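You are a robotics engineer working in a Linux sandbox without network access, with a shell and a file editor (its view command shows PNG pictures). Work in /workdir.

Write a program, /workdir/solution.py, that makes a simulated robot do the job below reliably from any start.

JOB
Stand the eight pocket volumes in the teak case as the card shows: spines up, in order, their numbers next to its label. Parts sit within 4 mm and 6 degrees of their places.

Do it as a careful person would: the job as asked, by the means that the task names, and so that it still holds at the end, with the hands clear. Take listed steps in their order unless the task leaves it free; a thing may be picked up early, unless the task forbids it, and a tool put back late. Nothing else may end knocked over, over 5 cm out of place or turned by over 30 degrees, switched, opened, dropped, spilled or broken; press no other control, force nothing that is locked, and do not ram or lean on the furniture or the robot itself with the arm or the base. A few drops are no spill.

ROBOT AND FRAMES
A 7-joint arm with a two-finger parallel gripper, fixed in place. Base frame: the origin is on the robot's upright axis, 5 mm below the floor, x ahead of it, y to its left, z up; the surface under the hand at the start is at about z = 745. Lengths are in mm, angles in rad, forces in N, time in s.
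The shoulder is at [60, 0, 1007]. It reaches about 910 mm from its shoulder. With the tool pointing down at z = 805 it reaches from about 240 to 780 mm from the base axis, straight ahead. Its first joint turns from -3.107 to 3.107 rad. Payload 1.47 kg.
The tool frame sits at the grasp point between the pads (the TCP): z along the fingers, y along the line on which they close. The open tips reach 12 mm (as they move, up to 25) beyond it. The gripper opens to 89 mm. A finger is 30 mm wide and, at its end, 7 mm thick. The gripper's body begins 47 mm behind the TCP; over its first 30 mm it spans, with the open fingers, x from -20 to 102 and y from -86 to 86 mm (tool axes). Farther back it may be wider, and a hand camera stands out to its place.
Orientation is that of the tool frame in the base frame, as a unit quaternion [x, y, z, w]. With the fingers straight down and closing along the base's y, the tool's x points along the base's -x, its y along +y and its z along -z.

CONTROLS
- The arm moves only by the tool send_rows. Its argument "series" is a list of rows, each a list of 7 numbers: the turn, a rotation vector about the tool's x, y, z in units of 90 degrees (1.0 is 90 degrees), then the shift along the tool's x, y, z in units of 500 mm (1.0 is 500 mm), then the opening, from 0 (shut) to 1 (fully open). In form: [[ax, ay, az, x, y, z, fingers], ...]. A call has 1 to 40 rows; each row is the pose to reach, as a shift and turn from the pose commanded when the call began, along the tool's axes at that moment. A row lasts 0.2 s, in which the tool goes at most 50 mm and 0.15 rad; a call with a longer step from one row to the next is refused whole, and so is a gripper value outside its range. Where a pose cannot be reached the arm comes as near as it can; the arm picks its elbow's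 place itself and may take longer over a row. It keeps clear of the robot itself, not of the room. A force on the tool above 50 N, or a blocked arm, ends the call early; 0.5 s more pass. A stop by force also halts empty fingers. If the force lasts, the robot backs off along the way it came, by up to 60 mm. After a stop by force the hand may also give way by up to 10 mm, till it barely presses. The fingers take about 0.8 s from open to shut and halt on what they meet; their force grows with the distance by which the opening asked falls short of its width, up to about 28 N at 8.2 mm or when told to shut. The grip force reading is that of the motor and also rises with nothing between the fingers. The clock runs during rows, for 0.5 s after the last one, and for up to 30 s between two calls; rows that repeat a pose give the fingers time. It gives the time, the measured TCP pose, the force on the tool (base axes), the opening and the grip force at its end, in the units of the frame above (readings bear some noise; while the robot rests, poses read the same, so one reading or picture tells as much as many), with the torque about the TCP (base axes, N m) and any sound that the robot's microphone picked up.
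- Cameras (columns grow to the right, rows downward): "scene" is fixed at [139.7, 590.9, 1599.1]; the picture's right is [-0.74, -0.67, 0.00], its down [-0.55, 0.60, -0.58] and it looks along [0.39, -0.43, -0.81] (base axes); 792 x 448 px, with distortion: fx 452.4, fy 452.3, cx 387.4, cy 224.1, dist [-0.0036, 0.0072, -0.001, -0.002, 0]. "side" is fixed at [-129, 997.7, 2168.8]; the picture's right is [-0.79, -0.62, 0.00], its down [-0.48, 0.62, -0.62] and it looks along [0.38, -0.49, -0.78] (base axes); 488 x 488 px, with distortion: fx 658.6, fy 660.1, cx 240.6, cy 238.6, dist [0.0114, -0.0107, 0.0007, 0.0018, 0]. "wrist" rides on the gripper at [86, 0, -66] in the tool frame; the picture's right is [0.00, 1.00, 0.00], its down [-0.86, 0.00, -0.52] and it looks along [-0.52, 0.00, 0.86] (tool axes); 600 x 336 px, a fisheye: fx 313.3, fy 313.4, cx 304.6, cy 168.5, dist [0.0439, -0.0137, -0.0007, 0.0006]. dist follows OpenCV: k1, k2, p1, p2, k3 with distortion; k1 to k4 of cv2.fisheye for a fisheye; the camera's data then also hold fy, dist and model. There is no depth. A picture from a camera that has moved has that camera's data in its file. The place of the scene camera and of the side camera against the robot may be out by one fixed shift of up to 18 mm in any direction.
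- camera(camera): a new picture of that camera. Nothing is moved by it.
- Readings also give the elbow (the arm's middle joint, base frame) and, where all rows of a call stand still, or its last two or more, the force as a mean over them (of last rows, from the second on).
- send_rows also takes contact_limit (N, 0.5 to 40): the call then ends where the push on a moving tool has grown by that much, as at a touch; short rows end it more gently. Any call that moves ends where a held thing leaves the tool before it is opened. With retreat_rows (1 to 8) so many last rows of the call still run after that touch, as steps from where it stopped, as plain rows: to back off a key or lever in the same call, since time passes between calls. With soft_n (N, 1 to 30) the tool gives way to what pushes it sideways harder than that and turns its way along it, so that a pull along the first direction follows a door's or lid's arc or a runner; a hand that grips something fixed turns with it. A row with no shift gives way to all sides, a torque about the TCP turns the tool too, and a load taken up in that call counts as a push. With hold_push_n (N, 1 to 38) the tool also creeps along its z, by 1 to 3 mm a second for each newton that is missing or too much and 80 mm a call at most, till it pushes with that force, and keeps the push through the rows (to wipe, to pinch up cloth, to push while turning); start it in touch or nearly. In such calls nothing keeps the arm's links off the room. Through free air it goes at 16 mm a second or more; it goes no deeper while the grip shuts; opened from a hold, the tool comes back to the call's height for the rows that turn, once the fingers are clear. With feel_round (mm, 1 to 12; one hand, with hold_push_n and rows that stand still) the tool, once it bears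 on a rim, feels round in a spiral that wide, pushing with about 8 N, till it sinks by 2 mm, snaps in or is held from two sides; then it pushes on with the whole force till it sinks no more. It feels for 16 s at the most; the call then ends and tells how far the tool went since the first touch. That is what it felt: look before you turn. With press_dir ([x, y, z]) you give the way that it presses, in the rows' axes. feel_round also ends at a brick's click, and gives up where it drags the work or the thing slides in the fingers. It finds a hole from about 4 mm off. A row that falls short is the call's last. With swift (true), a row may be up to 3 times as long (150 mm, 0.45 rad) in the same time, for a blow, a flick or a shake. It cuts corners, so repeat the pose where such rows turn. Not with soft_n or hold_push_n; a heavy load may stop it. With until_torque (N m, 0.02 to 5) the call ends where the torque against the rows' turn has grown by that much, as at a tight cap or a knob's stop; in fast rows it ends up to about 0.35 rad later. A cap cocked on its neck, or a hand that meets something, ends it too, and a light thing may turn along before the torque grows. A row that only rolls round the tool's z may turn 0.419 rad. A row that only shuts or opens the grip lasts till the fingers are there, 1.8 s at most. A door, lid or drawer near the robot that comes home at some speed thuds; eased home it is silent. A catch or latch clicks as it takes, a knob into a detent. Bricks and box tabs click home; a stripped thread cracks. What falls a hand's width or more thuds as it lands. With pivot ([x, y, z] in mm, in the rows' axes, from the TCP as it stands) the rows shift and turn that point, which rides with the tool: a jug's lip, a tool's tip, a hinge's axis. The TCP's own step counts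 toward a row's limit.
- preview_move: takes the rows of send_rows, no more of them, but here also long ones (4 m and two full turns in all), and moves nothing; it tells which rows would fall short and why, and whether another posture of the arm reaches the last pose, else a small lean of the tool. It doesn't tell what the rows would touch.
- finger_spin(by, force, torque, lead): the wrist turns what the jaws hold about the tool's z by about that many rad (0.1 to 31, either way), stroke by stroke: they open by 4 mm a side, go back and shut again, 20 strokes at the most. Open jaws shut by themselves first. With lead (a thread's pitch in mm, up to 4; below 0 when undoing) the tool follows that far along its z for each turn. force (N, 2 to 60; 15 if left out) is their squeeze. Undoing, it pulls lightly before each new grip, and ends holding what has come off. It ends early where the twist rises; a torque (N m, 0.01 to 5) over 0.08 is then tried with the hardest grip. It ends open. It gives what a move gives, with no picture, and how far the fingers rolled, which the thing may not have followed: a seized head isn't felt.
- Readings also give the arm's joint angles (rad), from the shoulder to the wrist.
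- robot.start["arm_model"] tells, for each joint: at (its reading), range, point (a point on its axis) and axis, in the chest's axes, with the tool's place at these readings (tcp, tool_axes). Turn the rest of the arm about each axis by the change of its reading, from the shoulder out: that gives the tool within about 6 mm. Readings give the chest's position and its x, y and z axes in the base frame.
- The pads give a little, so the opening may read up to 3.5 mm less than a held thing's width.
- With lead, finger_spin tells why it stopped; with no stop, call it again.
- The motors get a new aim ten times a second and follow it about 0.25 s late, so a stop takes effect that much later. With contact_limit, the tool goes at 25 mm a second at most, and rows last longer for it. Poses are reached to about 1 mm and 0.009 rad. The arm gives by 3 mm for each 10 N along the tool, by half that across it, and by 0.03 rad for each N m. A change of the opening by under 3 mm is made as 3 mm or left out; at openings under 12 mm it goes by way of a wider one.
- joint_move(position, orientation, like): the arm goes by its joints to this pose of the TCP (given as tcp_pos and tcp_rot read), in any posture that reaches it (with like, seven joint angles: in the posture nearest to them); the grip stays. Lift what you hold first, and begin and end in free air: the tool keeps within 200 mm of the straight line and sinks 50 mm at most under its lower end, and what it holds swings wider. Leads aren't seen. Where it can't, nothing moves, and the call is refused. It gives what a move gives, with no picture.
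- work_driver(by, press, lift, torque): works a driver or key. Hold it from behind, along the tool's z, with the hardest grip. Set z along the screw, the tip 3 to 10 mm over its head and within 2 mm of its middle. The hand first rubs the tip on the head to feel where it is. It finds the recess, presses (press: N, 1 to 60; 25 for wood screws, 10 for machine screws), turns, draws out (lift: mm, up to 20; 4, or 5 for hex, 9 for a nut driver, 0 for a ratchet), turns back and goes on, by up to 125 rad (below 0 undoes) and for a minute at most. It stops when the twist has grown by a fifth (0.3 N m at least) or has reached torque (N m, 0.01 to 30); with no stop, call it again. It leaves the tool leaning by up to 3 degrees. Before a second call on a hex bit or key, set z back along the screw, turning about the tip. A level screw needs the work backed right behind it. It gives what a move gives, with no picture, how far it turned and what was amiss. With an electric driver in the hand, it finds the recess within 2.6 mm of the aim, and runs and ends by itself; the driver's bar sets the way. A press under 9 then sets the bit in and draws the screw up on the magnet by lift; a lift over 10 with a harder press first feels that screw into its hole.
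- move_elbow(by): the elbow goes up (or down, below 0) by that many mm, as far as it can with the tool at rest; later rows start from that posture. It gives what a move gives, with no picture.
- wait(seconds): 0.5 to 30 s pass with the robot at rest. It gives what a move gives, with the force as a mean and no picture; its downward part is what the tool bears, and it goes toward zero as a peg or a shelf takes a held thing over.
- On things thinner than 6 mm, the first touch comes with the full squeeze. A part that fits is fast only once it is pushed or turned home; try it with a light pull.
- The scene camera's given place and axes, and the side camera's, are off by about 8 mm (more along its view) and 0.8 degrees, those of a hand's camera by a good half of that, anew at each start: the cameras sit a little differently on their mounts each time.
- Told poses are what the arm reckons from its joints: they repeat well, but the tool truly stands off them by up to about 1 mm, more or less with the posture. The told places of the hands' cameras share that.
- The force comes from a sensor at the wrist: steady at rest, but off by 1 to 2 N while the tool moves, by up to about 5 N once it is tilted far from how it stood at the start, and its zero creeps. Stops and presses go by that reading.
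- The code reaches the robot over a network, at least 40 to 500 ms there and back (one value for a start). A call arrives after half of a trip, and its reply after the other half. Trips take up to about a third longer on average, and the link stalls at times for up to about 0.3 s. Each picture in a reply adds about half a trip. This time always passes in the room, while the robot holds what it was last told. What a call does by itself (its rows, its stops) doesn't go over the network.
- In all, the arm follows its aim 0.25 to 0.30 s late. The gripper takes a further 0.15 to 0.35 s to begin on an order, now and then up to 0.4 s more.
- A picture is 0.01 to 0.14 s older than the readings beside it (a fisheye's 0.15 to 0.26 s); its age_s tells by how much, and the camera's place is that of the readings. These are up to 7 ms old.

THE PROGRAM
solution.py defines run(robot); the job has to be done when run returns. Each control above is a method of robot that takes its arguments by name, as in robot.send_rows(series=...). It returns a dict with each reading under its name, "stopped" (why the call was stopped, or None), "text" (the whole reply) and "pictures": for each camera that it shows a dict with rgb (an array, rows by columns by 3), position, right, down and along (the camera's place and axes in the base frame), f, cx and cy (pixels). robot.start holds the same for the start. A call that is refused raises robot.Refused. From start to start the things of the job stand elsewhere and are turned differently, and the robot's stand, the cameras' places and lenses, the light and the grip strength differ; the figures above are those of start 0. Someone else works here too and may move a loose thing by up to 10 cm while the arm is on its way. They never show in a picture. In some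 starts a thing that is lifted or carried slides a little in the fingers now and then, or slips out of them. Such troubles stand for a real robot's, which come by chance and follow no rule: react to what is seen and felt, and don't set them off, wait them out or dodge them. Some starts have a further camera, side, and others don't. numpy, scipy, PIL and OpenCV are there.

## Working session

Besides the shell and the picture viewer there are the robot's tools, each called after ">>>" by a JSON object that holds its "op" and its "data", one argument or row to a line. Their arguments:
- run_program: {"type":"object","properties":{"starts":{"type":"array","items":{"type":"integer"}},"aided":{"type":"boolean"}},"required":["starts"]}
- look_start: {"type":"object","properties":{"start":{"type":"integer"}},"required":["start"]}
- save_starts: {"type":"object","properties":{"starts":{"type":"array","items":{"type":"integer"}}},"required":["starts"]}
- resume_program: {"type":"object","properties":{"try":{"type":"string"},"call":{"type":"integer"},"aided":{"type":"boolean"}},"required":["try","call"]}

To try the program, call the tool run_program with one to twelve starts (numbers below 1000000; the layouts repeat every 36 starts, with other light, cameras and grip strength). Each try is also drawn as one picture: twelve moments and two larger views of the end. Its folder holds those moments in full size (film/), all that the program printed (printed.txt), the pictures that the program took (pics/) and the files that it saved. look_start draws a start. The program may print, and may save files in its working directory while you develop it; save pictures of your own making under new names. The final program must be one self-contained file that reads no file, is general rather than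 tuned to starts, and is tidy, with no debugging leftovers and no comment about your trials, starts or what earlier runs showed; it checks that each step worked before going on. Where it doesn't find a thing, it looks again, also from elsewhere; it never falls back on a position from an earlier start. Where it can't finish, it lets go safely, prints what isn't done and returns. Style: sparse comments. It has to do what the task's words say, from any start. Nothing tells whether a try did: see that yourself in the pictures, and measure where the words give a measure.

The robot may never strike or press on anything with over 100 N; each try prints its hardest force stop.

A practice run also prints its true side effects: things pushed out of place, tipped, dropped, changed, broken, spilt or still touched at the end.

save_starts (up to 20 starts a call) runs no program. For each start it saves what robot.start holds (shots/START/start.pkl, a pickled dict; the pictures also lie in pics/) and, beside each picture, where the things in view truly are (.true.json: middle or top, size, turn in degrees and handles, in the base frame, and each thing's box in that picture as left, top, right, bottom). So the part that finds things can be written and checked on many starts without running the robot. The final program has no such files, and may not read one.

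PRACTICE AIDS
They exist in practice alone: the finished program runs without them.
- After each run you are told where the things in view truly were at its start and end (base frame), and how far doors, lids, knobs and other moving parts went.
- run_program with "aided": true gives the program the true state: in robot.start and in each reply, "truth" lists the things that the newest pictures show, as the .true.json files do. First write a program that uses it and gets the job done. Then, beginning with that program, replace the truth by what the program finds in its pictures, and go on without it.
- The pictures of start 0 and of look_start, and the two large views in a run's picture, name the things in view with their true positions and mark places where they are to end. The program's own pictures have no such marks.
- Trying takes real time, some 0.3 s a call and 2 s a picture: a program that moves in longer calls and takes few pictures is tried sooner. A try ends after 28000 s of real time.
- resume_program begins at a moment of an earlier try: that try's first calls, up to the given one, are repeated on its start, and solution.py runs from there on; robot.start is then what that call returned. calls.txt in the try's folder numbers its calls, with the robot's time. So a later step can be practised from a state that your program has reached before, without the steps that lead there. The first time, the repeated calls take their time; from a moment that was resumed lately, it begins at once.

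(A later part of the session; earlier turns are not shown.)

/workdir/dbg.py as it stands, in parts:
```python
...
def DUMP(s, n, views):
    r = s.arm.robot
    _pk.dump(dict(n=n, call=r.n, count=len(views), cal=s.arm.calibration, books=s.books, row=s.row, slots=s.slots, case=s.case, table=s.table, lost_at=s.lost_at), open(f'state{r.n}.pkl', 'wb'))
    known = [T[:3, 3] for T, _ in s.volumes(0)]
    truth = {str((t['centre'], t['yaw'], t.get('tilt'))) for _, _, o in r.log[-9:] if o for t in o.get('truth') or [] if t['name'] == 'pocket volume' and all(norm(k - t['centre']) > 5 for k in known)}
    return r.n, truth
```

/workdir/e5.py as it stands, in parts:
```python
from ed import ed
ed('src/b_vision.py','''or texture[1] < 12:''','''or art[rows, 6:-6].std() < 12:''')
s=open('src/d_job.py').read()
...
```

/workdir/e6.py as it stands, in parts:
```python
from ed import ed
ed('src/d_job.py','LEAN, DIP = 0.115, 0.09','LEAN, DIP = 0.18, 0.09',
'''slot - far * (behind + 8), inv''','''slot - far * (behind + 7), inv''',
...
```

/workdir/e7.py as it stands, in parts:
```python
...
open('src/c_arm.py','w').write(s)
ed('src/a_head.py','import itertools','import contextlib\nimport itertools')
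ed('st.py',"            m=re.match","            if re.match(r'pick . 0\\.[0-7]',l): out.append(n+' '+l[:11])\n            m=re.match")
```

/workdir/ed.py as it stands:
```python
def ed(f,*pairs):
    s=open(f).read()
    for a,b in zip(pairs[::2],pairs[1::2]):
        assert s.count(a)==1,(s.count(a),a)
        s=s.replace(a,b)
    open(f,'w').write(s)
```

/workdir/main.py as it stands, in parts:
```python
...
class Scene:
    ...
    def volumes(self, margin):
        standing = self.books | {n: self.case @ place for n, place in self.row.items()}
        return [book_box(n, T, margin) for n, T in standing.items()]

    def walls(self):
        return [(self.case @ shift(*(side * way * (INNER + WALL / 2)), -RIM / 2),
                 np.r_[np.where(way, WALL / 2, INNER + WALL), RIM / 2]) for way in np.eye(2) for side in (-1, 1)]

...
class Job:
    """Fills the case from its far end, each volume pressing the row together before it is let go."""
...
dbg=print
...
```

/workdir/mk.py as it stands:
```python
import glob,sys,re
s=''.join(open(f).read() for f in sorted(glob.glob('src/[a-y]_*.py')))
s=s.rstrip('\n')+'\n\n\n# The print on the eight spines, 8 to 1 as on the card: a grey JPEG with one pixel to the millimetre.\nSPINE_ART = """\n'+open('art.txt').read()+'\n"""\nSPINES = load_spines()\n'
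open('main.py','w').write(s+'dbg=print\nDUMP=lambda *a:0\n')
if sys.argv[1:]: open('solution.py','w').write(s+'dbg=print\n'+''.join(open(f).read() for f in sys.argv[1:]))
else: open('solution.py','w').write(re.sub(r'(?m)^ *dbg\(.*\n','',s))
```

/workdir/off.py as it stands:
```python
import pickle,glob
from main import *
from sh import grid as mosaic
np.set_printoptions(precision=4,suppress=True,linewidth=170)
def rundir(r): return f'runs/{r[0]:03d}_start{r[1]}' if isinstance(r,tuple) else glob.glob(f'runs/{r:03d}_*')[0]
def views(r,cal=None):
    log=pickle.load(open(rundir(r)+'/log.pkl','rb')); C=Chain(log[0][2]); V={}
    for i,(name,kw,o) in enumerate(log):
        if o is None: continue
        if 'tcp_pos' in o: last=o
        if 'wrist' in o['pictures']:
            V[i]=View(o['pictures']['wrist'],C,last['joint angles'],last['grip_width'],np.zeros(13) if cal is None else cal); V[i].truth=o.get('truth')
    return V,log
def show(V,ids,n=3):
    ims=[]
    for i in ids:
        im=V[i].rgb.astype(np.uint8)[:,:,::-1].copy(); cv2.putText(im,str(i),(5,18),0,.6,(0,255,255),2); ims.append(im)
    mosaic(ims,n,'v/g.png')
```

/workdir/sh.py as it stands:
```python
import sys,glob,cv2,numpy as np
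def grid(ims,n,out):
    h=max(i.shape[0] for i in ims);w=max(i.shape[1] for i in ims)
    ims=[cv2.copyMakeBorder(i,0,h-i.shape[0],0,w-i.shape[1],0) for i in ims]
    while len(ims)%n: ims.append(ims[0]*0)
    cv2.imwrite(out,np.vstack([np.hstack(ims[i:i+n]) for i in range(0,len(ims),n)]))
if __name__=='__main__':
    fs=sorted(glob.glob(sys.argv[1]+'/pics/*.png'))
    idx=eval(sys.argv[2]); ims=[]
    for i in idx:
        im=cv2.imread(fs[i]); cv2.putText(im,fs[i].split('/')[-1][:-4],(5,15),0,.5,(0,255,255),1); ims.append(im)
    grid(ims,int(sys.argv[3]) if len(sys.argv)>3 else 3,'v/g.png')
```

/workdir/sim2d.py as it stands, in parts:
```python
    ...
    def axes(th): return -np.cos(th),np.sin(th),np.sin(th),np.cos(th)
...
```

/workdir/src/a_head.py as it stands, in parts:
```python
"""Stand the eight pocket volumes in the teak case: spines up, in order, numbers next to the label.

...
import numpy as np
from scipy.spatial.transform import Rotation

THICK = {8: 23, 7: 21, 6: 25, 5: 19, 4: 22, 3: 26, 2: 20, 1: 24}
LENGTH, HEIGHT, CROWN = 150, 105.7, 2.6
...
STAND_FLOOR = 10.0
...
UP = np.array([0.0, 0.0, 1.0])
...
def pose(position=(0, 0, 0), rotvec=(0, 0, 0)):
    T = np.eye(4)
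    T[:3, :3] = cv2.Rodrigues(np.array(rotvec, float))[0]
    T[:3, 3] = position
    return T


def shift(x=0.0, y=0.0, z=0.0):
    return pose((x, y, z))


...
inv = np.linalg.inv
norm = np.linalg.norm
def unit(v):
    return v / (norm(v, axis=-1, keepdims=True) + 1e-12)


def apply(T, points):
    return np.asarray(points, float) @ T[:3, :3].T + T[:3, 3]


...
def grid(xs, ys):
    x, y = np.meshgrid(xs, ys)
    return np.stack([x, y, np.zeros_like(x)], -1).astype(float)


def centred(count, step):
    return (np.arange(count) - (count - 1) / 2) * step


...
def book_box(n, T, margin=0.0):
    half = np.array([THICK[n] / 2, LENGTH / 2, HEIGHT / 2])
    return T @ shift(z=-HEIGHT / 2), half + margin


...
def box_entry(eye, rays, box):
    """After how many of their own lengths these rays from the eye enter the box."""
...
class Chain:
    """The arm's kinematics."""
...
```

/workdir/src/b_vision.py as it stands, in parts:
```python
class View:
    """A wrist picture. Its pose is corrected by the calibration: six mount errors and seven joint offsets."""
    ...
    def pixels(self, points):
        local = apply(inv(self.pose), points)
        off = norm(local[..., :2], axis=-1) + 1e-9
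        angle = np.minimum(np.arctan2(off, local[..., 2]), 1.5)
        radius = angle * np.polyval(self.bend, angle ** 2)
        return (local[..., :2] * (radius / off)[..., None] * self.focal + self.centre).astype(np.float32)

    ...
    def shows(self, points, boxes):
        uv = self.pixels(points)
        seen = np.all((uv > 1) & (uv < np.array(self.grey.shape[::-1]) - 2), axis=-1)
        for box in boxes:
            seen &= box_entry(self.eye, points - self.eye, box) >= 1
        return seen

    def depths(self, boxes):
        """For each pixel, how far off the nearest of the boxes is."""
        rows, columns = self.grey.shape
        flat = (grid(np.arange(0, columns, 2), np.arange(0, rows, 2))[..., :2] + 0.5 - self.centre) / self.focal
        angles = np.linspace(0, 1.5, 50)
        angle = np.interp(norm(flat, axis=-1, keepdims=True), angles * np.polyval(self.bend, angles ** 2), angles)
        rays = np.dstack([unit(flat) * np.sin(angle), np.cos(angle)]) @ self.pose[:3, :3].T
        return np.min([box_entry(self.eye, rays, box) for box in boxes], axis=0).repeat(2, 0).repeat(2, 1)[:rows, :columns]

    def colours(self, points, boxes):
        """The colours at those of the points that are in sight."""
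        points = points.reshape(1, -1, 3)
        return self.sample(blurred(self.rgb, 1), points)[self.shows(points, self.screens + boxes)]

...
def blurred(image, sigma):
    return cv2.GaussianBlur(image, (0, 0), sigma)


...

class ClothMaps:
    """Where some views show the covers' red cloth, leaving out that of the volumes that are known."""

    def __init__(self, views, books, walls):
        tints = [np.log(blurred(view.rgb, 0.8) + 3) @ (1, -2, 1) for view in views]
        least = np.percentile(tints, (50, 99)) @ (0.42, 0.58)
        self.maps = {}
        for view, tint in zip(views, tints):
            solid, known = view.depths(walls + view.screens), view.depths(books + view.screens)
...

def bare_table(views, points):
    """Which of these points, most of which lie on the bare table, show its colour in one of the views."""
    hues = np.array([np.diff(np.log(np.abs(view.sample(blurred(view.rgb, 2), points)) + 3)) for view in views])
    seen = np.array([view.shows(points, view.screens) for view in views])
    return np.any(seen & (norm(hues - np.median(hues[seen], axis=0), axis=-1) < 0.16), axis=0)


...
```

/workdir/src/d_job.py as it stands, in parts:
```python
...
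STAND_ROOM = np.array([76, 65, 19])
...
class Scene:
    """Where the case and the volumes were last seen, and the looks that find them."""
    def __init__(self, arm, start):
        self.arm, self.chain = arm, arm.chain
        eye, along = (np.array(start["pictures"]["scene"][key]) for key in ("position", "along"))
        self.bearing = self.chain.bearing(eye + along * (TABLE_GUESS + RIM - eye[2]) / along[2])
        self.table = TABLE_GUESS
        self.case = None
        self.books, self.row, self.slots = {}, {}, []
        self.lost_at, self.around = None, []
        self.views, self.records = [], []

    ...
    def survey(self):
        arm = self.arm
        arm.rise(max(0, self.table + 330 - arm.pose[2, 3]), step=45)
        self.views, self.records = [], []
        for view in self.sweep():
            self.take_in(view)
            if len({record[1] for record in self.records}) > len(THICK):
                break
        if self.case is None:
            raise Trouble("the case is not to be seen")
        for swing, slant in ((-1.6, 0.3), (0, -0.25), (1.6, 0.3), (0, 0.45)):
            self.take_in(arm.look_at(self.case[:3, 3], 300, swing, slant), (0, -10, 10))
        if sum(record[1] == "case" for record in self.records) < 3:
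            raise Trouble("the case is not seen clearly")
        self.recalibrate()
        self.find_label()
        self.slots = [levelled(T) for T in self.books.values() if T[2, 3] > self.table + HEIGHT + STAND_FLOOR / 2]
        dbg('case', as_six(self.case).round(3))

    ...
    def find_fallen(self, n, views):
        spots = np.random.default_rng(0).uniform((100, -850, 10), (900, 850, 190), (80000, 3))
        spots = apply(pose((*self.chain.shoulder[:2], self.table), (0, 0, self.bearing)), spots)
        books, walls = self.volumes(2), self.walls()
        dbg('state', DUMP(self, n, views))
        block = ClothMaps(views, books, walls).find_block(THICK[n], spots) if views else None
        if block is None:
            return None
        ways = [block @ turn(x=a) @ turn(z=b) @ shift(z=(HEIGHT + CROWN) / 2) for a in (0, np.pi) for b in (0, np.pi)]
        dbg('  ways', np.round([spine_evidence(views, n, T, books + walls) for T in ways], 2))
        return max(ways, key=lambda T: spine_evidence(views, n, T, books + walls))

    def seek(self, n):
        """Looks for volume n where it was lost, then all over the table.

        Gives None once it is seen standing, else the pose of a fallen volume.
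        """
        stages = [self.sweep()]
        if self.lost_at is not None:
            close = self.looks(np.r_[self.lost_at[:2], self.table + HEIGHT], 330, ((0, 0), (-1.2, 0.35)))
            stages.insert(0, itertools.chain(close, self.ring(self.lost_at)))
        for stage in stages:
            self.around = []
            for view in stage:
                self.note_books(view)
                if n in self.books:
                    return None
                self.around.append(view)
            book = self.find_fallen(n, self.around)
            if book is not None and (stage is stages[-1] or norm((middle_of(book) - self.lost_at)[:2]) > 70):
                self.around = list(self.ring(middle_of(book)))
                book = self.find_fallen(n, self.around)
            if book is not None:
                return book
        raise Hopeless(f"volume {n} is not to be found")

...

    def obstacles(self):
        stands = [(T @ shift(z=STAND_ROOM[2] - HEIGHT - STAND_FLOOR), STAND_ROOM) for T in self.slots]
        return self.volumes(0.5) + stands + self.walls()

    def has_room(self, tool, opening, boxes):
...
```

```bash
cd /workdir && cat > dr.sh <<'E'
for d in $(ls -d runs/$(printf %03d $1)_start${2:-*} | sort -V); do echo "== $d"; grep -h 'DROP\|Giving\|CRASH\|Error\|Retrying\|^state\|^block\|ways\|^fallen\|^bare\|^pinch\|^drag\|^press\|^All\|^Not' $d/out.txt | grep -v 'Retrying: dropped' | cut -c1-150; done
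E
sh dr.sh 38
```

```text
== runs/038_start0
DROP 3 index 2 f 0.12 call 63
DROP 4 index 3 f 0.69 call 96
DROP 5 index 4 f 0.18 call 129
Retrying: volume 5 is not where it was
state (164, {'([574.0, 51.0, 793.0], -71.0, 34)'})
block [573.2  52.7 791.6] [3.39 3.39]
  ways [ 0.    0.    0.06 -0.35]
fallen [572.9  53.4 792.6] tilt [35. 55.] yaw -70.6 False False [ 0.01 -0.82  0.57]
bare 8
pinch [ 0.   56.52 -0.67  2.08 -2.08  0.27] [-0.06 -0.6  -0.8 ] [472.76 203.02 850.22   0.     0.     0.39]
state (191, {'([474.0, 204.0, 912.0], 22.0, 1)', '([595.0, -133.0, 807.0], -85.0, 0)'})
block [796.9 378.5 949.5] [0.15 0.14]
state (217, {'([474.0, 204.0, 912.0], 22.0, 1)'})
block [ 440.5 1017.7  881.2] [0.05 0.05]
Giving up: volume 5 is not to be found
Not done: volumes [5, 6, 7, 8] are not in place.
== runs/038_start2
DROP 8 index 0 f 0.39 call 25
state (41, {'([568.0, 119.0, 899.0], -73.0, 0)'})
block [560.9 114.7 907.8] [0.93 0.9 ]
  ways [ 0.    0.   -0.41 -0.76]
fallen [560.9 114.7 906.5] tilt [180.  90.] yaw 104.2 False False [0.32 0.95 0.  ]
bare 0
Giving up: there is no way to take hold of volume 8
Not done: volumes [1, 2, 3, 4, 5, 6, 7, 8] are not in place.
== runs/038_start6
DROP 3 index 2 f 0.52 call 64
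state (80, {'([108.0, 720.0, 807.0], 130.0, 4)', '([72.0, 639.0, 818.0], 121.0, 31)'})
block [ 76.2 645.4 814.2] [0.83 0.82]
  ways [ 0.    0.   -0.67 -1.11]
state (90, {'([108.0, 720.0, 807.0], 130.0, 4)', '([72.0, 639.0, 818.0], 121.0, 31)'})
block [ 82.2 642.9 811.4] [0.52 0.49]
  ways [-0.35 -0.46  0.    0.  ]
fallen [ 82.8 642.8 810.3] tilt [151.  69.] yaw 142.2 False False [-0.89  0.3   0.36]
bare 54
pinch [  -0.    -62.51 -101.66   -0.41    0.41    1.53] [ 0.77  0.21 -0.6 ] [183.17 485.84 819.04  -1.55  -0.31   0.31]
state (117, {'([207.0, 426.0, 820.0], 23.0, 90)'})
block [479.3 667.2 850.1] [0.1  0.09]
state (143, {'([207.0, 426.0, 820.0], 23.0, 90)'})
block [573.9 772.7 940.3] [0.09 0.07]
Giving up: volume 3 is not to be found
Not done: volumes [3, 4, 5, 6, 7, 8] are not in place.
== runs/038_start8
DROP 2 index 1 f 0.39 call 42
state (58, {'([550.0, 511.0, 817.0], 106.0, 90)'})
block [542.4 510.1 825.5] [0.73 0.72]
  ways [ 0.    0.   -0.19 -0.3 ]
state (68, {'([550.0, 511.0, 817.0], 106.0, 90)'})
block [541.3 511.4 822.8] [1.04 1.04]
  ways [ 0.    0.   -0.03 -0.09]
fallen [542.6 511.8 822.8] tilt [90. 90.] yaw -163.5 False False [-0.53 -0.85  0.  ]
bare 70
pinch [  0.   -75.18 -80.    -1.21   1.21   1.21] [ 0. -0. -1.] [522.22 414.05 816.27  -0.4    2.01  -2.01]
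state (94, {'([138.0, 633.0, 803.0], -28.0, 0)', '([503.0, 457.0, 817.0], 23.0, 90)'})
block [121.  651.6 790.4] [0.14 0.14]
state (120, {'([503.0, 457.0, 817.0], 23.0, 90)'})
block [501.1 463.4 827.7] [0.74 0.73]
  ways [-0.17 -0.23 -0.21 -0.14]
state (130, {'([503.0, 457.0, 817.0], 23.0, 90)'})
block [ 12.7 700.9 804.9] [0.08 0.07]
Giving up: volume 2 is not to be found
Not done: volumes [2, 3, 4, 5, 6, 7, 8] are not in place.
```

```bash
cd /workdir && cat > ds.py <<'E'
from off import *
import os,main,types
def load(f):
    d=os.path.dirname(f); small=f.replace('state','small')
    if os.path.exists(small): return pickle.load(open(small,'rb'))
    S=pickle.load(open(f,'rb'))
    log=pickle.load(open(d+'/log.pkl','rb')); S['start']=dict(log[0][2]); S['start']['pictures']={'scene':{k:v for k,v in log[0][2]['pictures']['scene'].items() if k!='rgb'}}; S['pics']=[]; tr=[]
    for i,(name,kw,o) in enumerate(log[:S['call']+1]):
        if o is None: continue
        if 'tcp_pos' in o: last=o
        if name=='camera': S['pics'].append((o['pictures']['wrist'],last['joint angles'],last['grip_width'])); tr.append(o.get('truth') or [])
    S['pics']=S['pics'][-S['count']:]; S['truth']=[]
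    for t in sum(tr[-S['count']:],[]):
        if t not in S['truth']: S['truth'].append(t)
    pickle.dump(S,open(small,'wb')); return S
def sets(pat='038_*',call='*'):
    for f in sorted(glob.glob(f'runs/{pat}/state{call}.pkl'),key=lambda f:[int(x) for x in __import__('re').findall(r'\d+',f)]):
        S=load(f); job=Job(types.SimpleNamespace(start=S['start'])); s=job.scene; job.arm.calibration=S['cal']
        for k in 'books row slots case table lost_at'.split(): setattr(s,k,S[k])
        s.around=[View(p,s.chain,j,w,S['cal']) for p,j,w in S['pics']]
        known=[T[:3,3] for T,_ in s.volumes(0)]
        odd=[t for t in S['truth'] if t['name']=='pocket volume' and all(norm(k-t['centre'])>5 for k in known) and (t.get('tilt',0)>12 or t['centre'][2]>s.table+75)]
        yield f[5:-4].replace('start','').replace('state',''),job,S['n'],odd
def draw(im,v,B,half,col):
    c=np.array(list(itertools.product((-1,1),repeat=3)))
    for a in c:
        for b in c:
            if np.abs(a-b).sum()==2: cv2.polylines(im,[v.pixels(apply(B,np.linspace(a,b,6)*half)).round().astype(np.int32)],False,col)
E
cat > c3.py <<'E'
from ds import *
import sys
ims=[]
for a in sys.argv[1:]:
  for name,job,n,odd in sets(*a.split(':')):
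    s=job.scene; M=ClothMaps(s.around,s.volumes(2),s.walls())
    for v in s.around[-5:]:
        im=v.rgb.astype(np.uint8)[:,:,::-1].copy(); c=M.maps[v][0][1:-1,1:-1]
        im[...,0]=np.where(c>0,c*255,im[...,0]); ims.append(cv2.resize(im[:,100:500],None,fx=.8,fy=.8,interpolation=cv2.INTER_AREA))
mosaic(ims,5,'v/g.png')
E
python3 c3.py 038_start0:191 038_start6:90 038_start6:117 038_start8:130
```

```text
(no output)
```

View /workdir/v/g.png

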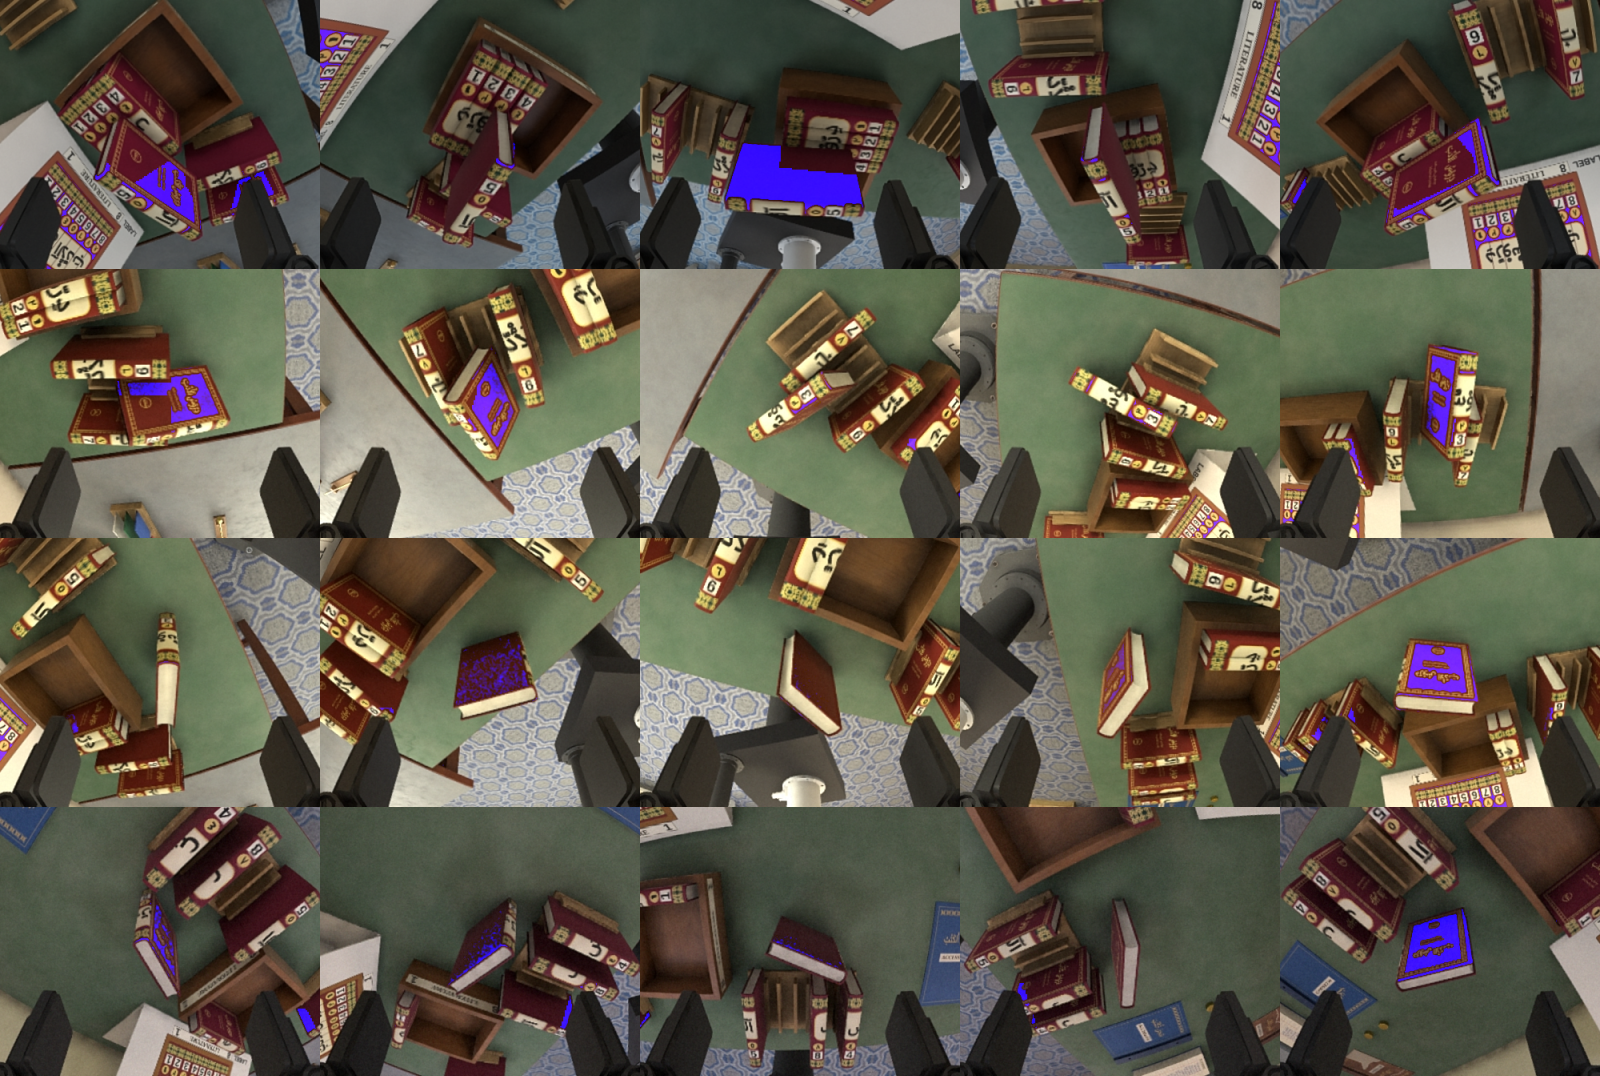

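```bash
cd /workdir && python3 - <<'E'
def cut(s,a,b,new):
    i=s.index(a); j=s.index(b,i); return s[:i]+new+s[j:]
f='src/b_vision.py'; s=open(f).read()
s=cut(s,'    def depths(self','    def colours','''    def rays(self):
        rows, columns = self.grey.shape
        flat = (grid(np.arange(columns), np.arange(rows))[..., :2] - self.centre) / self.focal
        angles = np.linspace(0, 1.5, 50)
        angle = np.interp(norm(flat, axis=-1, keepdims=True), angles * np.polyval(self.bend, angles ** 2), angles)
        return np.dstack([unit(flat) * np.sin(angle), np.cos(angle)]) @ self.pose[:3, :3].T

''')
s=cut(s,'class ClothMaps','def bare_table','''COVER, PAGES, SPINE, CASE, OTHER = range(5)


def face_kind(points):
    """What a volume shows at these points of its box, which are given in half sides."""
    axis = np.abs(points).argmax(axis=-1)
    return np.select([axis == 0, (axis == 2) & (points[..., 2] > 0)], [COVER, SPINE], PAGES)


def render(view, books, walls):
    """For each pixel, how far off the known things are and what they show."""
    rays = view.rays()
    depths, kinds = np.full(view.grey.shape, np.inf), np.full(view.grey.shape, OTHER)
    for boxes, kind in ((books, None), (walls, CASE), (view.screens, OTHER)):
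        for T, half in boxes:
            entry = box_entry(view.eye, rays, (T, half))
            hit = entry < depths
            depths[hit] = entry[hit]
            kinds[hit] = kind or face_kind(apply(inv(T), view.eye + rays[hit] * entry[hit, None]) / half)
    return depths, kinds


class Search:
    """Finds a volume in any pose by the colours of its faces, which are learnt from the volumes that are known."""

    def __init__(self, views, books, walls):
        counts, layers = np.zeros((OTHER + 1, 48, 48, 48)), []
        for view in views:
            shade = np.log(blurred(view.rgb, 0.7) + 6) @ [[14, 0, 0], [-14, -14, 4], [0, 14, 0]] + 20
            cells = tuple(np.moveaxis(np.clip(shade, 0, 47).astype(int), -1, 0))
            depths, kinds = render(view, books, walls)
            np.add.at(counts, (kinds, *cells), ndimage.morphological_gradient(kinds, 5) == 0)
            layers.append((view, cells, depths, kinds))
        counts = ndimage.gaussian_filter(counts, (0, 0.8, 0.8, 1.2))
        chances = np.log(counts / (counts.sum(axis=(1, 2, 3), keepdims=True) + 1) + 1e-4)
        self.maps = {}
        for view, cells, depths, kinds in layers:
            gains = np.clip(chances[(slice(CASE), *cells)] - chances[(kinds, *cells)], -2, 2) / 2
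            self.maps[view] = np.pad(gains, ((0, 0), (1, 1), (1, 1))), np.pad(depths, 1)

    def gain(self, view, kinds, points):
        """How much better faces of these kinds at these points would explain the picture."""
        gains, depths = self.maps[view]
        u, v = np.moveaxis(np.clip(view.pixels(points) + 1.5, 0, np.array(depths.shape[::-1]) - 1).astype(int), -1, 0)
        return gains[kinds, v, u] * (norm(points - view.eye, axis=-1) < depths[v, u] + 3)

    def score(self, half, middles, axes, spacing):
        total = np.zeros(len(middles))
        for axis, side in itertools.product(range(3), (-1, 1)):
            across = np.roll(half, -axis)[1:]
            face = grid(*(centred(count, 2 / count) for count in np.ceil(2 * across / spacing))) + side * UP
            face = np.roll(face.reshape(-1, 3), axis + 1, axis=1)
            points = middles[:, None] + (face * half) @ axes.transpose(0, 2, 1)
            for view in self.maps:
                sight = view.eye - points.mean(axis=1)
                size = side * np.sum(sight * axes[:, :, axis], axis=1) / norm(sight, axis=1) ** 2 * np.prod(across) ** 0.7
                total[size > 0] += size[size > 0] * self.gain(view, face_kind(face), points[size > 0]).mean(axis=1)
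        return total

    def best_pose(self, n, spots):
        """Starts from the likeliest of the spots and keeps refining the best guesses; None if no volume shows."""
        rng, half = np.random.default_rng(0), book_box(n, np.eye(4))[1]
        votes = sum(np.maximum(self.gain(view, COVER, spots), -0.3) for view in self.maps)
        middles = rng.choice(spots[np.argsort(-votes)[:400]], 12000) + rng.normal(0, 12, (12000, 3))
        turns = Rotation.from_quat(rng.normal(size=(12000, 4)))
        best = np.argsort(-self.score(half, middles, turns.as_matrix(), 27))
        for count, step, spacing in np.geomspace((40, 16, 24), (2, 0.6, 4), 50):
            count = round(count)
            moves = rng.normal(0, step, (count * 30, 6)) * np.tile(np.linspace(0, 1, 30), count)[:, None]
            moves[:, 3:] /= 50
            moves[1::30, 3] += np.pi
            parents = np.repeat(best[:count], 30)
            middles, turns = middles[parents] + moves[:, :3], turns[parents] * Rotation.from_rotvec(moves[:, 3:])
            scores = self.score(half, middles, turns.as_matrix(), spacing)
            best = scores.reshape(count, 30).argmax(axis=1) + 30 * np.arange(count)
            best = best[np.argsort(-scores[best])]
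        dbg('block', middles[best[0]].round(1), scores[best].round(2))
        found = pose(middles[best[0]], turns[best[0]].as_rotvec()) @ shift(z=HEIGHT / 2)
        return found if scores[best[0]] > 0.4 else None


''')
open(f,'w').write(s)
f='src/d_job.py'; s=open(f).read()
s=cut(s,'        books, walls = self.volumes(2)','    def seek','''        dbg('state', DUMP(self, n, views))
        return Search(views, self.volumes(0), self.walls()).best_pose(n, spots) if views else None

''')
open(f,'w').write(s)
from ed import ed
ed('src/a_head.py','from scipy.spatial','from scipy import ndimage\nfrom scipy.spatial')
import pickle,glob
for d in glob.glob('runs/037_*'):
    S=pickle.load(open(d+'/small.pkl','rb')); log=pickle.load(open(d+'/log.pkl','rb'))
    cams=[i for i,l in enumerate(log) if i>S['call'] and l[0]=='camera'][:5]
    S2={k:S[k] for k in 'n cal books row case table'.split()}; S2.update(call=cams[-1],count=len(cams),slots=list(S['homes'].values()),lost_at=S['at'][:3,3])
    pickle.dump(S2,open(d+f'/state{cams[-1]}.pkl','wb'))
E
python3 mk.py dbg.py exp_drop.py
cat > pf.py <<'E'
from ds import *
import sys
from multiprocessing import Pool
def one(a):
    name,job,n,odd=next(sets(*a)); s=job.scene; t0=time.time(); out=[]
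    main.dbg=lambda *a: out.append(a)
    T=s.find_fallen(n,s.around); sc=out[-1][2]
    if T is None or not odd: return f'{name} NONE {out[-1][1]} {sc} {[(t["centre"],t["tilt"]) for t in odd]}'
    c=apply(T,(0,0,-54.2)); t=min(odd,key=lambda t:norm(t['centre']-c))
    return f"{name} {len(s.around)}v {((c-t['centre'])@T[:3,:3]).round(1)} tilt {round(np.degrees(np.arccos(T[2,2])))}/{t['tilt']} dyaw {(round(np.degrees(np.arctan2(T[1,0],T[0,0])))-t['yaw']+90)%180-90} slope {round(np.degrees(np.arccos(abs(T[2,0]))))} {sc} {time.time()-t0:.0f}s"
jobs=[]
for a in sys.argv[1:]:
    p,c=(a.split(':')+['*'])[:2]
    jobs+=[(f.split('/')[1],f.split('state')[1][:-4]) for f in sorted(glob.glob(f'runs/{p}/state{c}.pkl'))]
with Pool(2) as p:
    for r in p.imap(one,jobs): print(r)
E
OMP_NUM_THREADS=1 OPENBLAS_NUM_THREADS=1 python3 pf.py '03[78]_*'
```

```text
037_0/74 5v [-6.4 -1.  -0.6] tilt 123/118 dyaw 2.0 slope 33 [1.41 0.92] 5s
037_1/142 5v [-0.6 -0.9 -2. ] tilt 90/90 dyaw 79.0 slope 1 [1.43 1.32] 5s
037_10/65 5v [-2.2 -0.8 -3. ] tilt 90/90 dyaw 0.0 slope 32 [2.2 2.2] 5s
037_12/110 5v [-1.9 -0.4 -3.9] tilt 64/65 dyaw 1.0 slope 26 [2.27 2.27] 5s
037_2/36 5v [-1.   0.9 -4.7] tilt 1/0 dyaw 0.0 slope 90 [2.26 2.25] 5s
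037_3/200 5v [ 1.2  0.5 -6.6] tilt 1/1 dyaw 0.0 slope 89 [1.53 1.51] 5s
037_4/84 4v [-1.1  0.9 -4.2] tilt 1/1 dyaw 0.0 slope 90 [1.14 0.89] 4s
037_5/133 5v [ 49.4   2.4 -62.7] tilt 44/47 dyaw 0.0 slope 46 [1.43 1.38] 5s
037_6/75 5v [ 1.5  1.6 -5.2] tilt 30/32 dyaw 1.0 slope 67 [2.3  2.29] 5s
037_7/177 NONE [189.4 664.5 748.6] [0.34 0.33] [([430.0, 310.0, 779.0], 99)]
037_8/53 5v [-0.8  3.8 -1.3] tilt 90/90 dyaw 0.0 slope 89 [1.18 1.04] 5s
037_9/128 5v [-2.2  0.  -1.7] tilt 90/90 dyaw 0.0 slope 34 [0.79 0.78] 5s
038_0/164 7v [-1.7 -1.5 -3.4] tilt 32/34 dyaw 1.0 slope 58 [3.   2.99] 6s
038_0/191 7v [-1.6 -0.4 -4.4] tilt 2/1 dyaw 0.0 slope 88 [2.08 2.08] 7s
038_0/217 13v [ 160.3   74.2 -216.9] tilt 21/1 dyaw -20.0 slope 69 [1.16 1.16] 13s
038_2/41 7v [ 0.1  0.  -4.7] tilt 0/0 dyaw -1.0 slope 90 [2.91 2.9 ] 7s
038_6/117 7v [-0.7  0.7 -0.3] tilt 91/90 dyaw -1.0 slope 90 [2.55 2.52] 7s
038_6/143 13v [-131.   -15.7 -190.8] tilt 101/90 dyaw 20.0 slope 11 [1.37 1.36] 13s
038_6/80 7v [-1.4 -1.1 -5. ] tilt 28/31 dyaw 1.0 slope 69 [3.1  3.09] 7s
038_6/90 5v [ 0.9  0.7 -4.8] tilt 29/31 dyaw 1.0 slope 68 [2.06 2.06] 5s
038_8/120 13v [-2.2  0.9  1.1] tilt 90/90 dyaw -1.0 slope 89 [2.29 2.27] 12s
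038_8/130 5v [ 1.   1.3 -0.4] tilt 90/90 dyaw -1.0 slope 90 [1.55 1.53] 5s
038_8/58 7v [ 1.3 -5.7 -0.8] tilt 90/90 dyaw 0.0 slope 89 [1.77 1.71] 7s
038_8/68 5v [ 1.4 -2.4 -0.5] tilt 89/90 dyaw -1.0 slope 90 [1.54 1.54] 5s
038_8/94 7v [ 1.1  1.7 -0.6] tilt 90/90 dyaw 0.0 slope 90 [1.63 1.62] 7s
```

```bash
cd /workdir && python3 - <<'E'
def cut(s,a,b,new):
    i=s.index(a); j=s.index(b,i); return s[:i]+new+s[j:]
f='src/b_vision.py'; s=open(f).read()
s=cut(s,'def render(view','    def gain(self','''class Rendering:
    """For each pixel of a view: how far off the known things are, what they show, and its colour's cell."""

    def __init__(self, view, books, walls):
        rays = view.rays()
        self.depths, self.kinds = np.full(view.grey.shape, np.inf), np.full(view.grey.shape, OTHER)
        for boxes, kind in ((books, None), (walls, CASE), (view.screens, OTHER)):
            for T, half in boxes:
                entry = box_entry(view.eye, rays, (T, half))
                hit = entry < self.depths
                self.depths[hit] = entry[hit]
                self.kinds[hit] = kind or face_kind(apply(inv(T), view.eye + rays[hit] * entry[hit, None]) / half)
        shade = np.log(blurred(view.rgb, 0.7) + 6) @ [[14, 0, 0], [-14, -14, 4], [0, 14, 0]] + 20
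        self.cells = tuple(np.moveaxis(np.clip(shade, 0, 47).astype(int), -1, 0))

    def palette(self):
        """How often each kind of surface shows each colour."""
        counts = np.zeros((OTHER + 1, 48, 48, 48))
        np.add.at(counts, (self.kinds, *self.cells), ndimage.morphological_gradient(self.kinds, 5) == 0)
        return ndimage.gaussian_filter(counts, (0, 0.8, 0.8, 1.2))


class Search:
    """Finds a volume in any pose by the colours of its faces, which are learnt from the volumes that are known."""

    def __init__(self, views, books, walls, palette):
        known = {view: Rendering(view, books, walls) for view in views}
        counts = palette + 0.3 * sum(rendering.palette() for rendering in known.values())
        chances = np.log(counts / (counts.sum(axis=(1, 2, 3), keepdims=True) + 1) + 1e-4)
        self.maps = {}
        for view, rendering in known.items():
            odds = chances[(slice(CASE), *rendering.cells)] - chances[(rendering.kinds, *rendering.cells)]
            gains = np.clip(odds / 2 - 0.15, -1, 1)
            self.maps[view] = np.pad(gains, ((0, 0), (1, 1), (1, 1))), np.pad(rendering.depths, 1)

''')
s=s.replace("book_box(n, np.eye(4))[1]\n        votes","np.array([THICK[n], LENGTH, HEIGHT - CROWN]) / 2\n        votes").replace("as_rotvec()) @ shift(z=HEIGHT / 2)","as_rotvec()) @ shift(z=half[2] + CROWN)")
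open(f,'w').write(s)
from ed import ed
ed('src/d_job.py','self.walls()).best_pose','self.walls(), self.palette).best_pose',
'''        self.lost_at, self.around = None, []
''','''        self.lost_at, self.around, self.palette = None, [], None
''','''        dbg('case', as_six''','''        self.palette = sum(Rendering(view, self.volumes(0), self.walls()).palette() for view in self.views)
        dbg('case', as_six''')
ed('dbg.py','lost_at=s.lost_at)','lost_at=s.lost_at, palette=s.palette.astype(np.float32))')
ed('ds.py',"    S['pics']=S['pics'][-S['count']:]","""    if 'palette' not in S:
        C=Chain(S['start']); w=Scene.walls(types.SimpleNamespace(case=S['case']))
        S['palette']=sum(Rendering(View(p,C,j,wd,S['cal']),[book_box(4,T) for T in S['slots']],w).palette() for p,j,wd in S['pics'][:6]).astype(np.float32)
    S['pics']=S['pics'][-S['count']:]""","table lost_at'","table lost_at palette'")
E
rm runs/*/small*.pkl; python3 mk.py dbg.py exp_drop.py;OMP_NUM_THREADS=1 OPENBLAS_NUM_THREADS=1 python3 pf.py '03[78]_*'
```

```text
037_0/74 5v [-3.3 -0.3 -1.1] tilt 120/118 dyaw 1.0 slope 30 [1.76 1.76] 5s
037_1/142 5v [ 2.1 -1.  -2.5] tilt 91/90 dyaw 8.0 slope 2 [1.34 1.31] 5s
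037_10/65 5v [-1.6 -0.7 -2.9] tilt 90/90 dyaw 0.0 slope 31 [2.97 2.96] 5s
037_12/110 5v [-0.6 -0.1 -1.4] tilt 65/65 dyaw -2.0 slope 25 [2.78 2.77] 5s
037_2/36 5v [ 0.9 -1.  -1.5] tilt 1/0 dyaw 0.0 slope 90 [2.05 2.01] 5s
037_3/200 5v [-0.9 -0.2 -2.9] tilt 1/1 dyaw -1.0 slope 90 [1.72 1.71] 5s
037_4/84 4v [ 1.3  0.3 -3.2] tilt 1/1 dyaw 1.0 slope 90 [1.29 0.89] 4s
037_5/133 5v [ 4.7  0.3 -1.1] tilt 39/47 dyaw 0.0 slope 51 [2.13 2.13] 5s
037_6/75 5v [ 1.6  0.8 -2.9] tilt 30/32 dyaw 1.0 slope 67 [2.08 2.06] 5s
037_7/177 5v [-94.9  10.2  60.5] tilt 67/99 dyaw -51.0 slope 37 [0.9  0.89] 5s
037_8/53 5v [ 0.7 -4.3 -1.4] tilt 90/90 dyaw -1.0 slope 90 [1.59 1.55] 5s
037_9/128 5v [-1.1  0.7 -1.3] tilt 91/90 dyaw 0.0 slope 35 [2.5  2.49] 5s
038_0/164 7v [-0.8 -0.8 -1.4] tilt 34/34 dyaw -1.0 slope 56 [3.19 3.19] 7s
038_0/191 7v [-1.6  0.  -2.1] tilt 1/1 dyaw 0.0 slope 89 [2.05 2.04] 7s
038_0/217 13v [0.1 0.4 0.8] tilt 0/1 dyaw 0.0 slope 90 [0.73 0.73] 13s
038_2/41 7v [ 0.  -0.4 -1.1] tilt 1/0 dyaw -1.0 slope 90 [2.65 2.63] 7s
038_6/117 7v [-0.3  0.7 -0.8] tilt 90/90 dyaw 0.0 slope 90 [1.66 1.64] 7s
038_6/143 NONE [-427.5 1075.4  802.5] [0.1 0.1] [([207.0, 426.0, 820.0], 90)]
038_6/80 7v [-1.2 -0.6 -2.9] tilt 28/31 dyaw 1.0 slope 69 [2.63 2.62] 7s
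038_6/90 5v [ 0.9  0.5 -3.9] tilt 29/31 dyaw 1.0 slope 68 [1.68 1.68] 5s
038_8/120 13v [-2.3  0.2  0.7] tilt 90/90 dyaw 0.0 slope 89 [2.2  2.19] 13s
038_8/130 5v [-1.1 -2.  -0.1] tilt 90/90 dyaw -1.0 slope 90 [1.61 1.6 ] 5s
038_8/58 7v [ 0.3 -4.  -0.7] tilt 89/90 dyaw -1.0 slope 90 [1.88 1.86] 7s
038_8/68 5v [ 1.1 -2.  -0.5] tilt 90/90 dyaw 0.0 slope 90 [1.66 1.66] 5s
038_8/94 7v [-1.  -1.9  0.3] tilt 89/90 dyaw -1.0 slope 90 [1.85 1.83] 7s
```

```bash
cd /workdir && cat > c3.py <<'E'
from ds import *
import sys
ims=[]
for a in sys.argv[1:]:
  for name,job,n,odd in sets(*a.split(':')):
    s=job.scene; M=Search(s.around,s.volumes(0),s.walls(),s.palette); T=s.find_fallen(n,s.around)
    row=[]
    for v in s.around[-5:]:
        im=v.rgb.astype(np.uint8)[:,:,::-1].copy(); c=M.maps[v][0][:,1:-1,1:-1]
        if T is not None: draw(im,v,*book_box(n,T),(0,255,0))
        g=(np.moveaxis(c,0,-1)[...,::-1]*127+127).astype(np.uint8)
        ims.append(cv2.resize(im[:,100:500],None,fx=.7,fy=.7,interpolation=cv2.INTER_AREA)); row.append(cv2.resize(g[:,100:500],None,fx=.7,fy=.7,interpolation=cv2.INTER_AREA))
    ims+=row
mosaic(ims,5,'v/g.png')
E
python3 c3.py 037_start7:177
```

```text
state 0
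block [524.9 348.7 731.5] [0.9  0.89]
```

View /workdir/v/g.png

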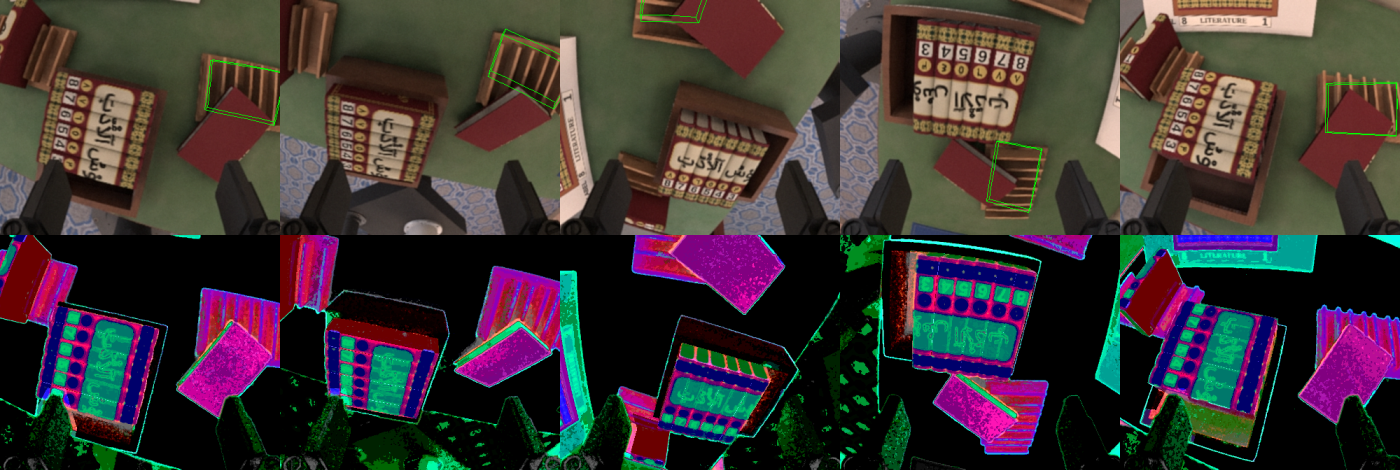

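```bash
cd /workdir && python3 - <<'E'
def cut(s,a,b,new):
    i=s.index(a); j=s.index(b,i); return s[:i]+new+s[j:]
f='src/b_vision.py'; s=open(f).read()
s=cut(s,'class Rendering','    def gain(self','''def render(view, books, walls):
    """For each pixel: how far off the known things are, and what they show."""
    rays = view.rays()
    depths, kinds = np.full(view.grey.shape, 1e4), np.full(view.grey.shape, OTHER)
    for boxes, kind in ((books, None), (walls, WOOD), (view.screens, OTHER)):
        for T, half in boxes:
            entry = box_entry(view.eye, rays, (T, half))
            hit = entry < depths
            depths[hit] = entry[hit]
            kinds[hit] = kind or face_kind(apply(inv(T), view.eye + rays[hit] * entry[hit, None]) / half)
    return depths, kinds


def colour_cells(view):
    shade = np.log(blurred(view.rgb, 0.7) + 6) @ [[14, 0, 0], [-14, -14, 2.5], [0, 14, 0]] + (20, 24, 0)
    return tuple(np.moveaxis(np.clip(shade, 0, 47).astype(int), -1, 0))


def learn_palette(views, books, walls):
    """The log chance that each kind of surface shows each colour."""
    counts = np.zeros((OTHER + 1, 48, 48, 16))
    for view in views:
        kinds = render(view, books, walls)[1]
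        np.add.at(counts, (kinds, *colour_cells(view)), ndimage.morphological_gradient(kinds, 5) == 0)
    counts = ndimage.gaussian_filter(counts, (0, 1.0, 0.8, 1.2))
    chances = np.log(counts / (counts.sum(axis=(1, 2, 3), keepdims=True) + 1) + 1e-4)
    chances[WOOD:] = chances[WOOD:].max(axis=0)
    return chances


class Search:
    """Finds a volume in any pose by the colours that its faces show in several views."""

    def __init__(self, views, books, walls, palette):
        self.maps = {}
        for view in views:
            (depths, kinds), cells = render(view, books, walls), colour_cells(view)
            gains = np.clip((palette[(slice(WOOD), *cells)] - palette[(kinds, *cells)]) / 2 - 0.15, -1, 1)
            self.maps[view] = np.pad(gains, ((0, 0), (1, 1), (1, 1))), np.pad(depths, 1)

''')
s=s.replace('SPINE, CASE, OTHER','SPINE, WOOD, OTHER')
open(f,'w').write(s)
from ed import ed
ed('src/d_job.py','sum(Rendering(view, self.volumes(0), self.walls()).palette() for view in self.views)','learn_palette(self.views, self.volumes(0), self.walls() + self.stands())',
'''    def obstacles(self):
        stands = [(T @ shift(z=STAND_ROOM[2] - HEIGHT - STAND_FLOOR), STAND_ROOM) for T in self.slots]
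        return self.volumes(0.5) + stands + self.walls()
''','''    def stands(self):
        return [(T @ shift(z=STAND_ROOM[2] - HEIGHT - STAND_FLOOR), STAND_ROOM) for T in self.slots]

    def obstacles(self):
        return self.volumes(0.5) + self.walls() + self.stands()
''')
ed('ds.py',"sum(Rendering(View(p,C,j,wd,S['cal']),[book_box(4,T) for T in S['slots']],w).palette() for p,j,wd in S['pics'][:6])","learn_palette([View(p,C,j,wd,S['cal']) for p,j,wd in S['pics'][:6]],[book_box(4,T) for T in S['slots']],w+Scene.stands(types.SimpleNamespace(slots=S['slots'])))")
E
rm runs/*/small*.pkl; python3 mk.py dbg.py exp_drop.py;OMP_NUM_THREADS=1 OPENBLAS_NUM_THREADS=1 python3 pf.py '03[78]_*'
```

```text
037_0/74 5v [ 3.   0.8 -0.9] tilt 120/118 dyaw 1.0 slope 30 [2.77 2.76] 5s
037_1/142 5v [-2.   0.1 -1.6] tilt 90/90 dyaw 57.0 slope 0 [2.89 2.88] 5s
037_10/65 5v [ 2.1  1.2 -2.9] tilt 90/90 dyaw -1.0 slope 31 [2.95 2.93] 5s
037_12/110 5v [ 1.8  0.  -2.2] tilt 64/65 dyaw -2.0 slope 26 [3.56 3.53] 5s
037_2/36 5v [-0.5  0.9 -2.3] tilt 0/0 dyaw 0.0 slope 90 [1.65 1.61] 5s
037_3/200 5v [-1.  -0.2 -3.1] tilt 1/1 dyaw 0.0 slope 90 [2.07 2.06] 5s
037_4/84 4v [-0.7 -0.2 -0.4] tilt 1/1 dyaw 1.0 slope 89 [1.12 1.12] 4s
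037_5/133 5v [-9.4 -0.8 -2.2] tilt 33/47 dyaw 1.0 slope 57 [2.34 2.32] 5s
037_6/75 5v [-2.7 -1.8 -3.8] tilt 29/32 dyaw 1.0 slope 69 [1.41 1.38] 5s
037_7/177 5v [ 0.9  0.1 -1.4] tilt 100/99 dyaw 3.0 slope 19 [2.81 2.81] 5s
037_8/53 5v [-0.5  3.9 -1.5] tilt 90/90 dyaw 0.0 slope 90 [1.77 1.76] 5s
037_9/128 5v [ 2.4 -1.  -1.3] tilt 92/90 dyaw 3.0 slope 35 [3.46 3.45] 5s
038_0/164 7v [-0.3  0.9 -0.2] tilt 33/34 dyaw 0.0 slope 57 [3.24 3.24] 6s
038_0/191 7v [ 1.3  0.2 -2. ] tilt 1/1 dyaw 0.0 slope 89 [2.32 2.31] 7s
038_0/217 13v [-213.1   92.   199.7] tilt 154/1 dyaw -25.0 slope 65 [0.81 0.81] 12s
038_2/41 7v [-0.2 -0.5 -2.2] tilt 1/0 dyaw -1.0 slope 89 [2.19 2.19] 7s
038_6/117 NONE [598.7 677.4 870.4] [0.23 0.19] [([207.0, 426.0, 820.0], 90)]
038_6/143 NONE [533.8 663.6 951.9] [0.23 0.16] [([207.0, 426.0, 820.0], 90)]
038_6/80 7v [-3.2 -2.3 -4.7] tilt 27/31 dyaw 2.0 slope 70 [1.79 1.78] 7s
038_6/90 5v [-1.2 -0.7 -2.7] tilt 28/31 dyaw 1.0 slope 69 [1.12 1.11] 5s
038_8/120 13v [-2.6  0.4  0.9] tilt 90/90 dyaw -1.0 slope 90 [1.97 1.97] 12s
038_8/130 5v [ 1.   1.6 -0.4] tilt 89/90 dyaw 0.0 slope 90 [1.64 1.64] 5s
038_8/58 7v [-0.5  4.7 -1.2] tilt 90/90 dyaw 0.0 slope 90 [2.03 2.03] 7s
038_8/68 5v [ 1.  -2.  -0.1] tilt 89/90 dyaw 0.0 slope 90 [1.73 1.73] 5s
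038_8/94 7v [-1.5 -0.3  0.9] tilt 90/90 dyaw -1.0 slope 89 [2.05 2.03] 7s
```

```bash
cd /workdir && python3 c3.py 038_start6:117; python3 - <<'E'
from ds import *
for name,job,n,odd in sets('038_start0','217'): job.scene.find_fallen(n,job.scene.around)
E
```

```text
state 0
block [598.7 677.4 870.4] [0.23 0.19]
state 0
block [753.4 299.8 831.5] [0.81 0.81]
```

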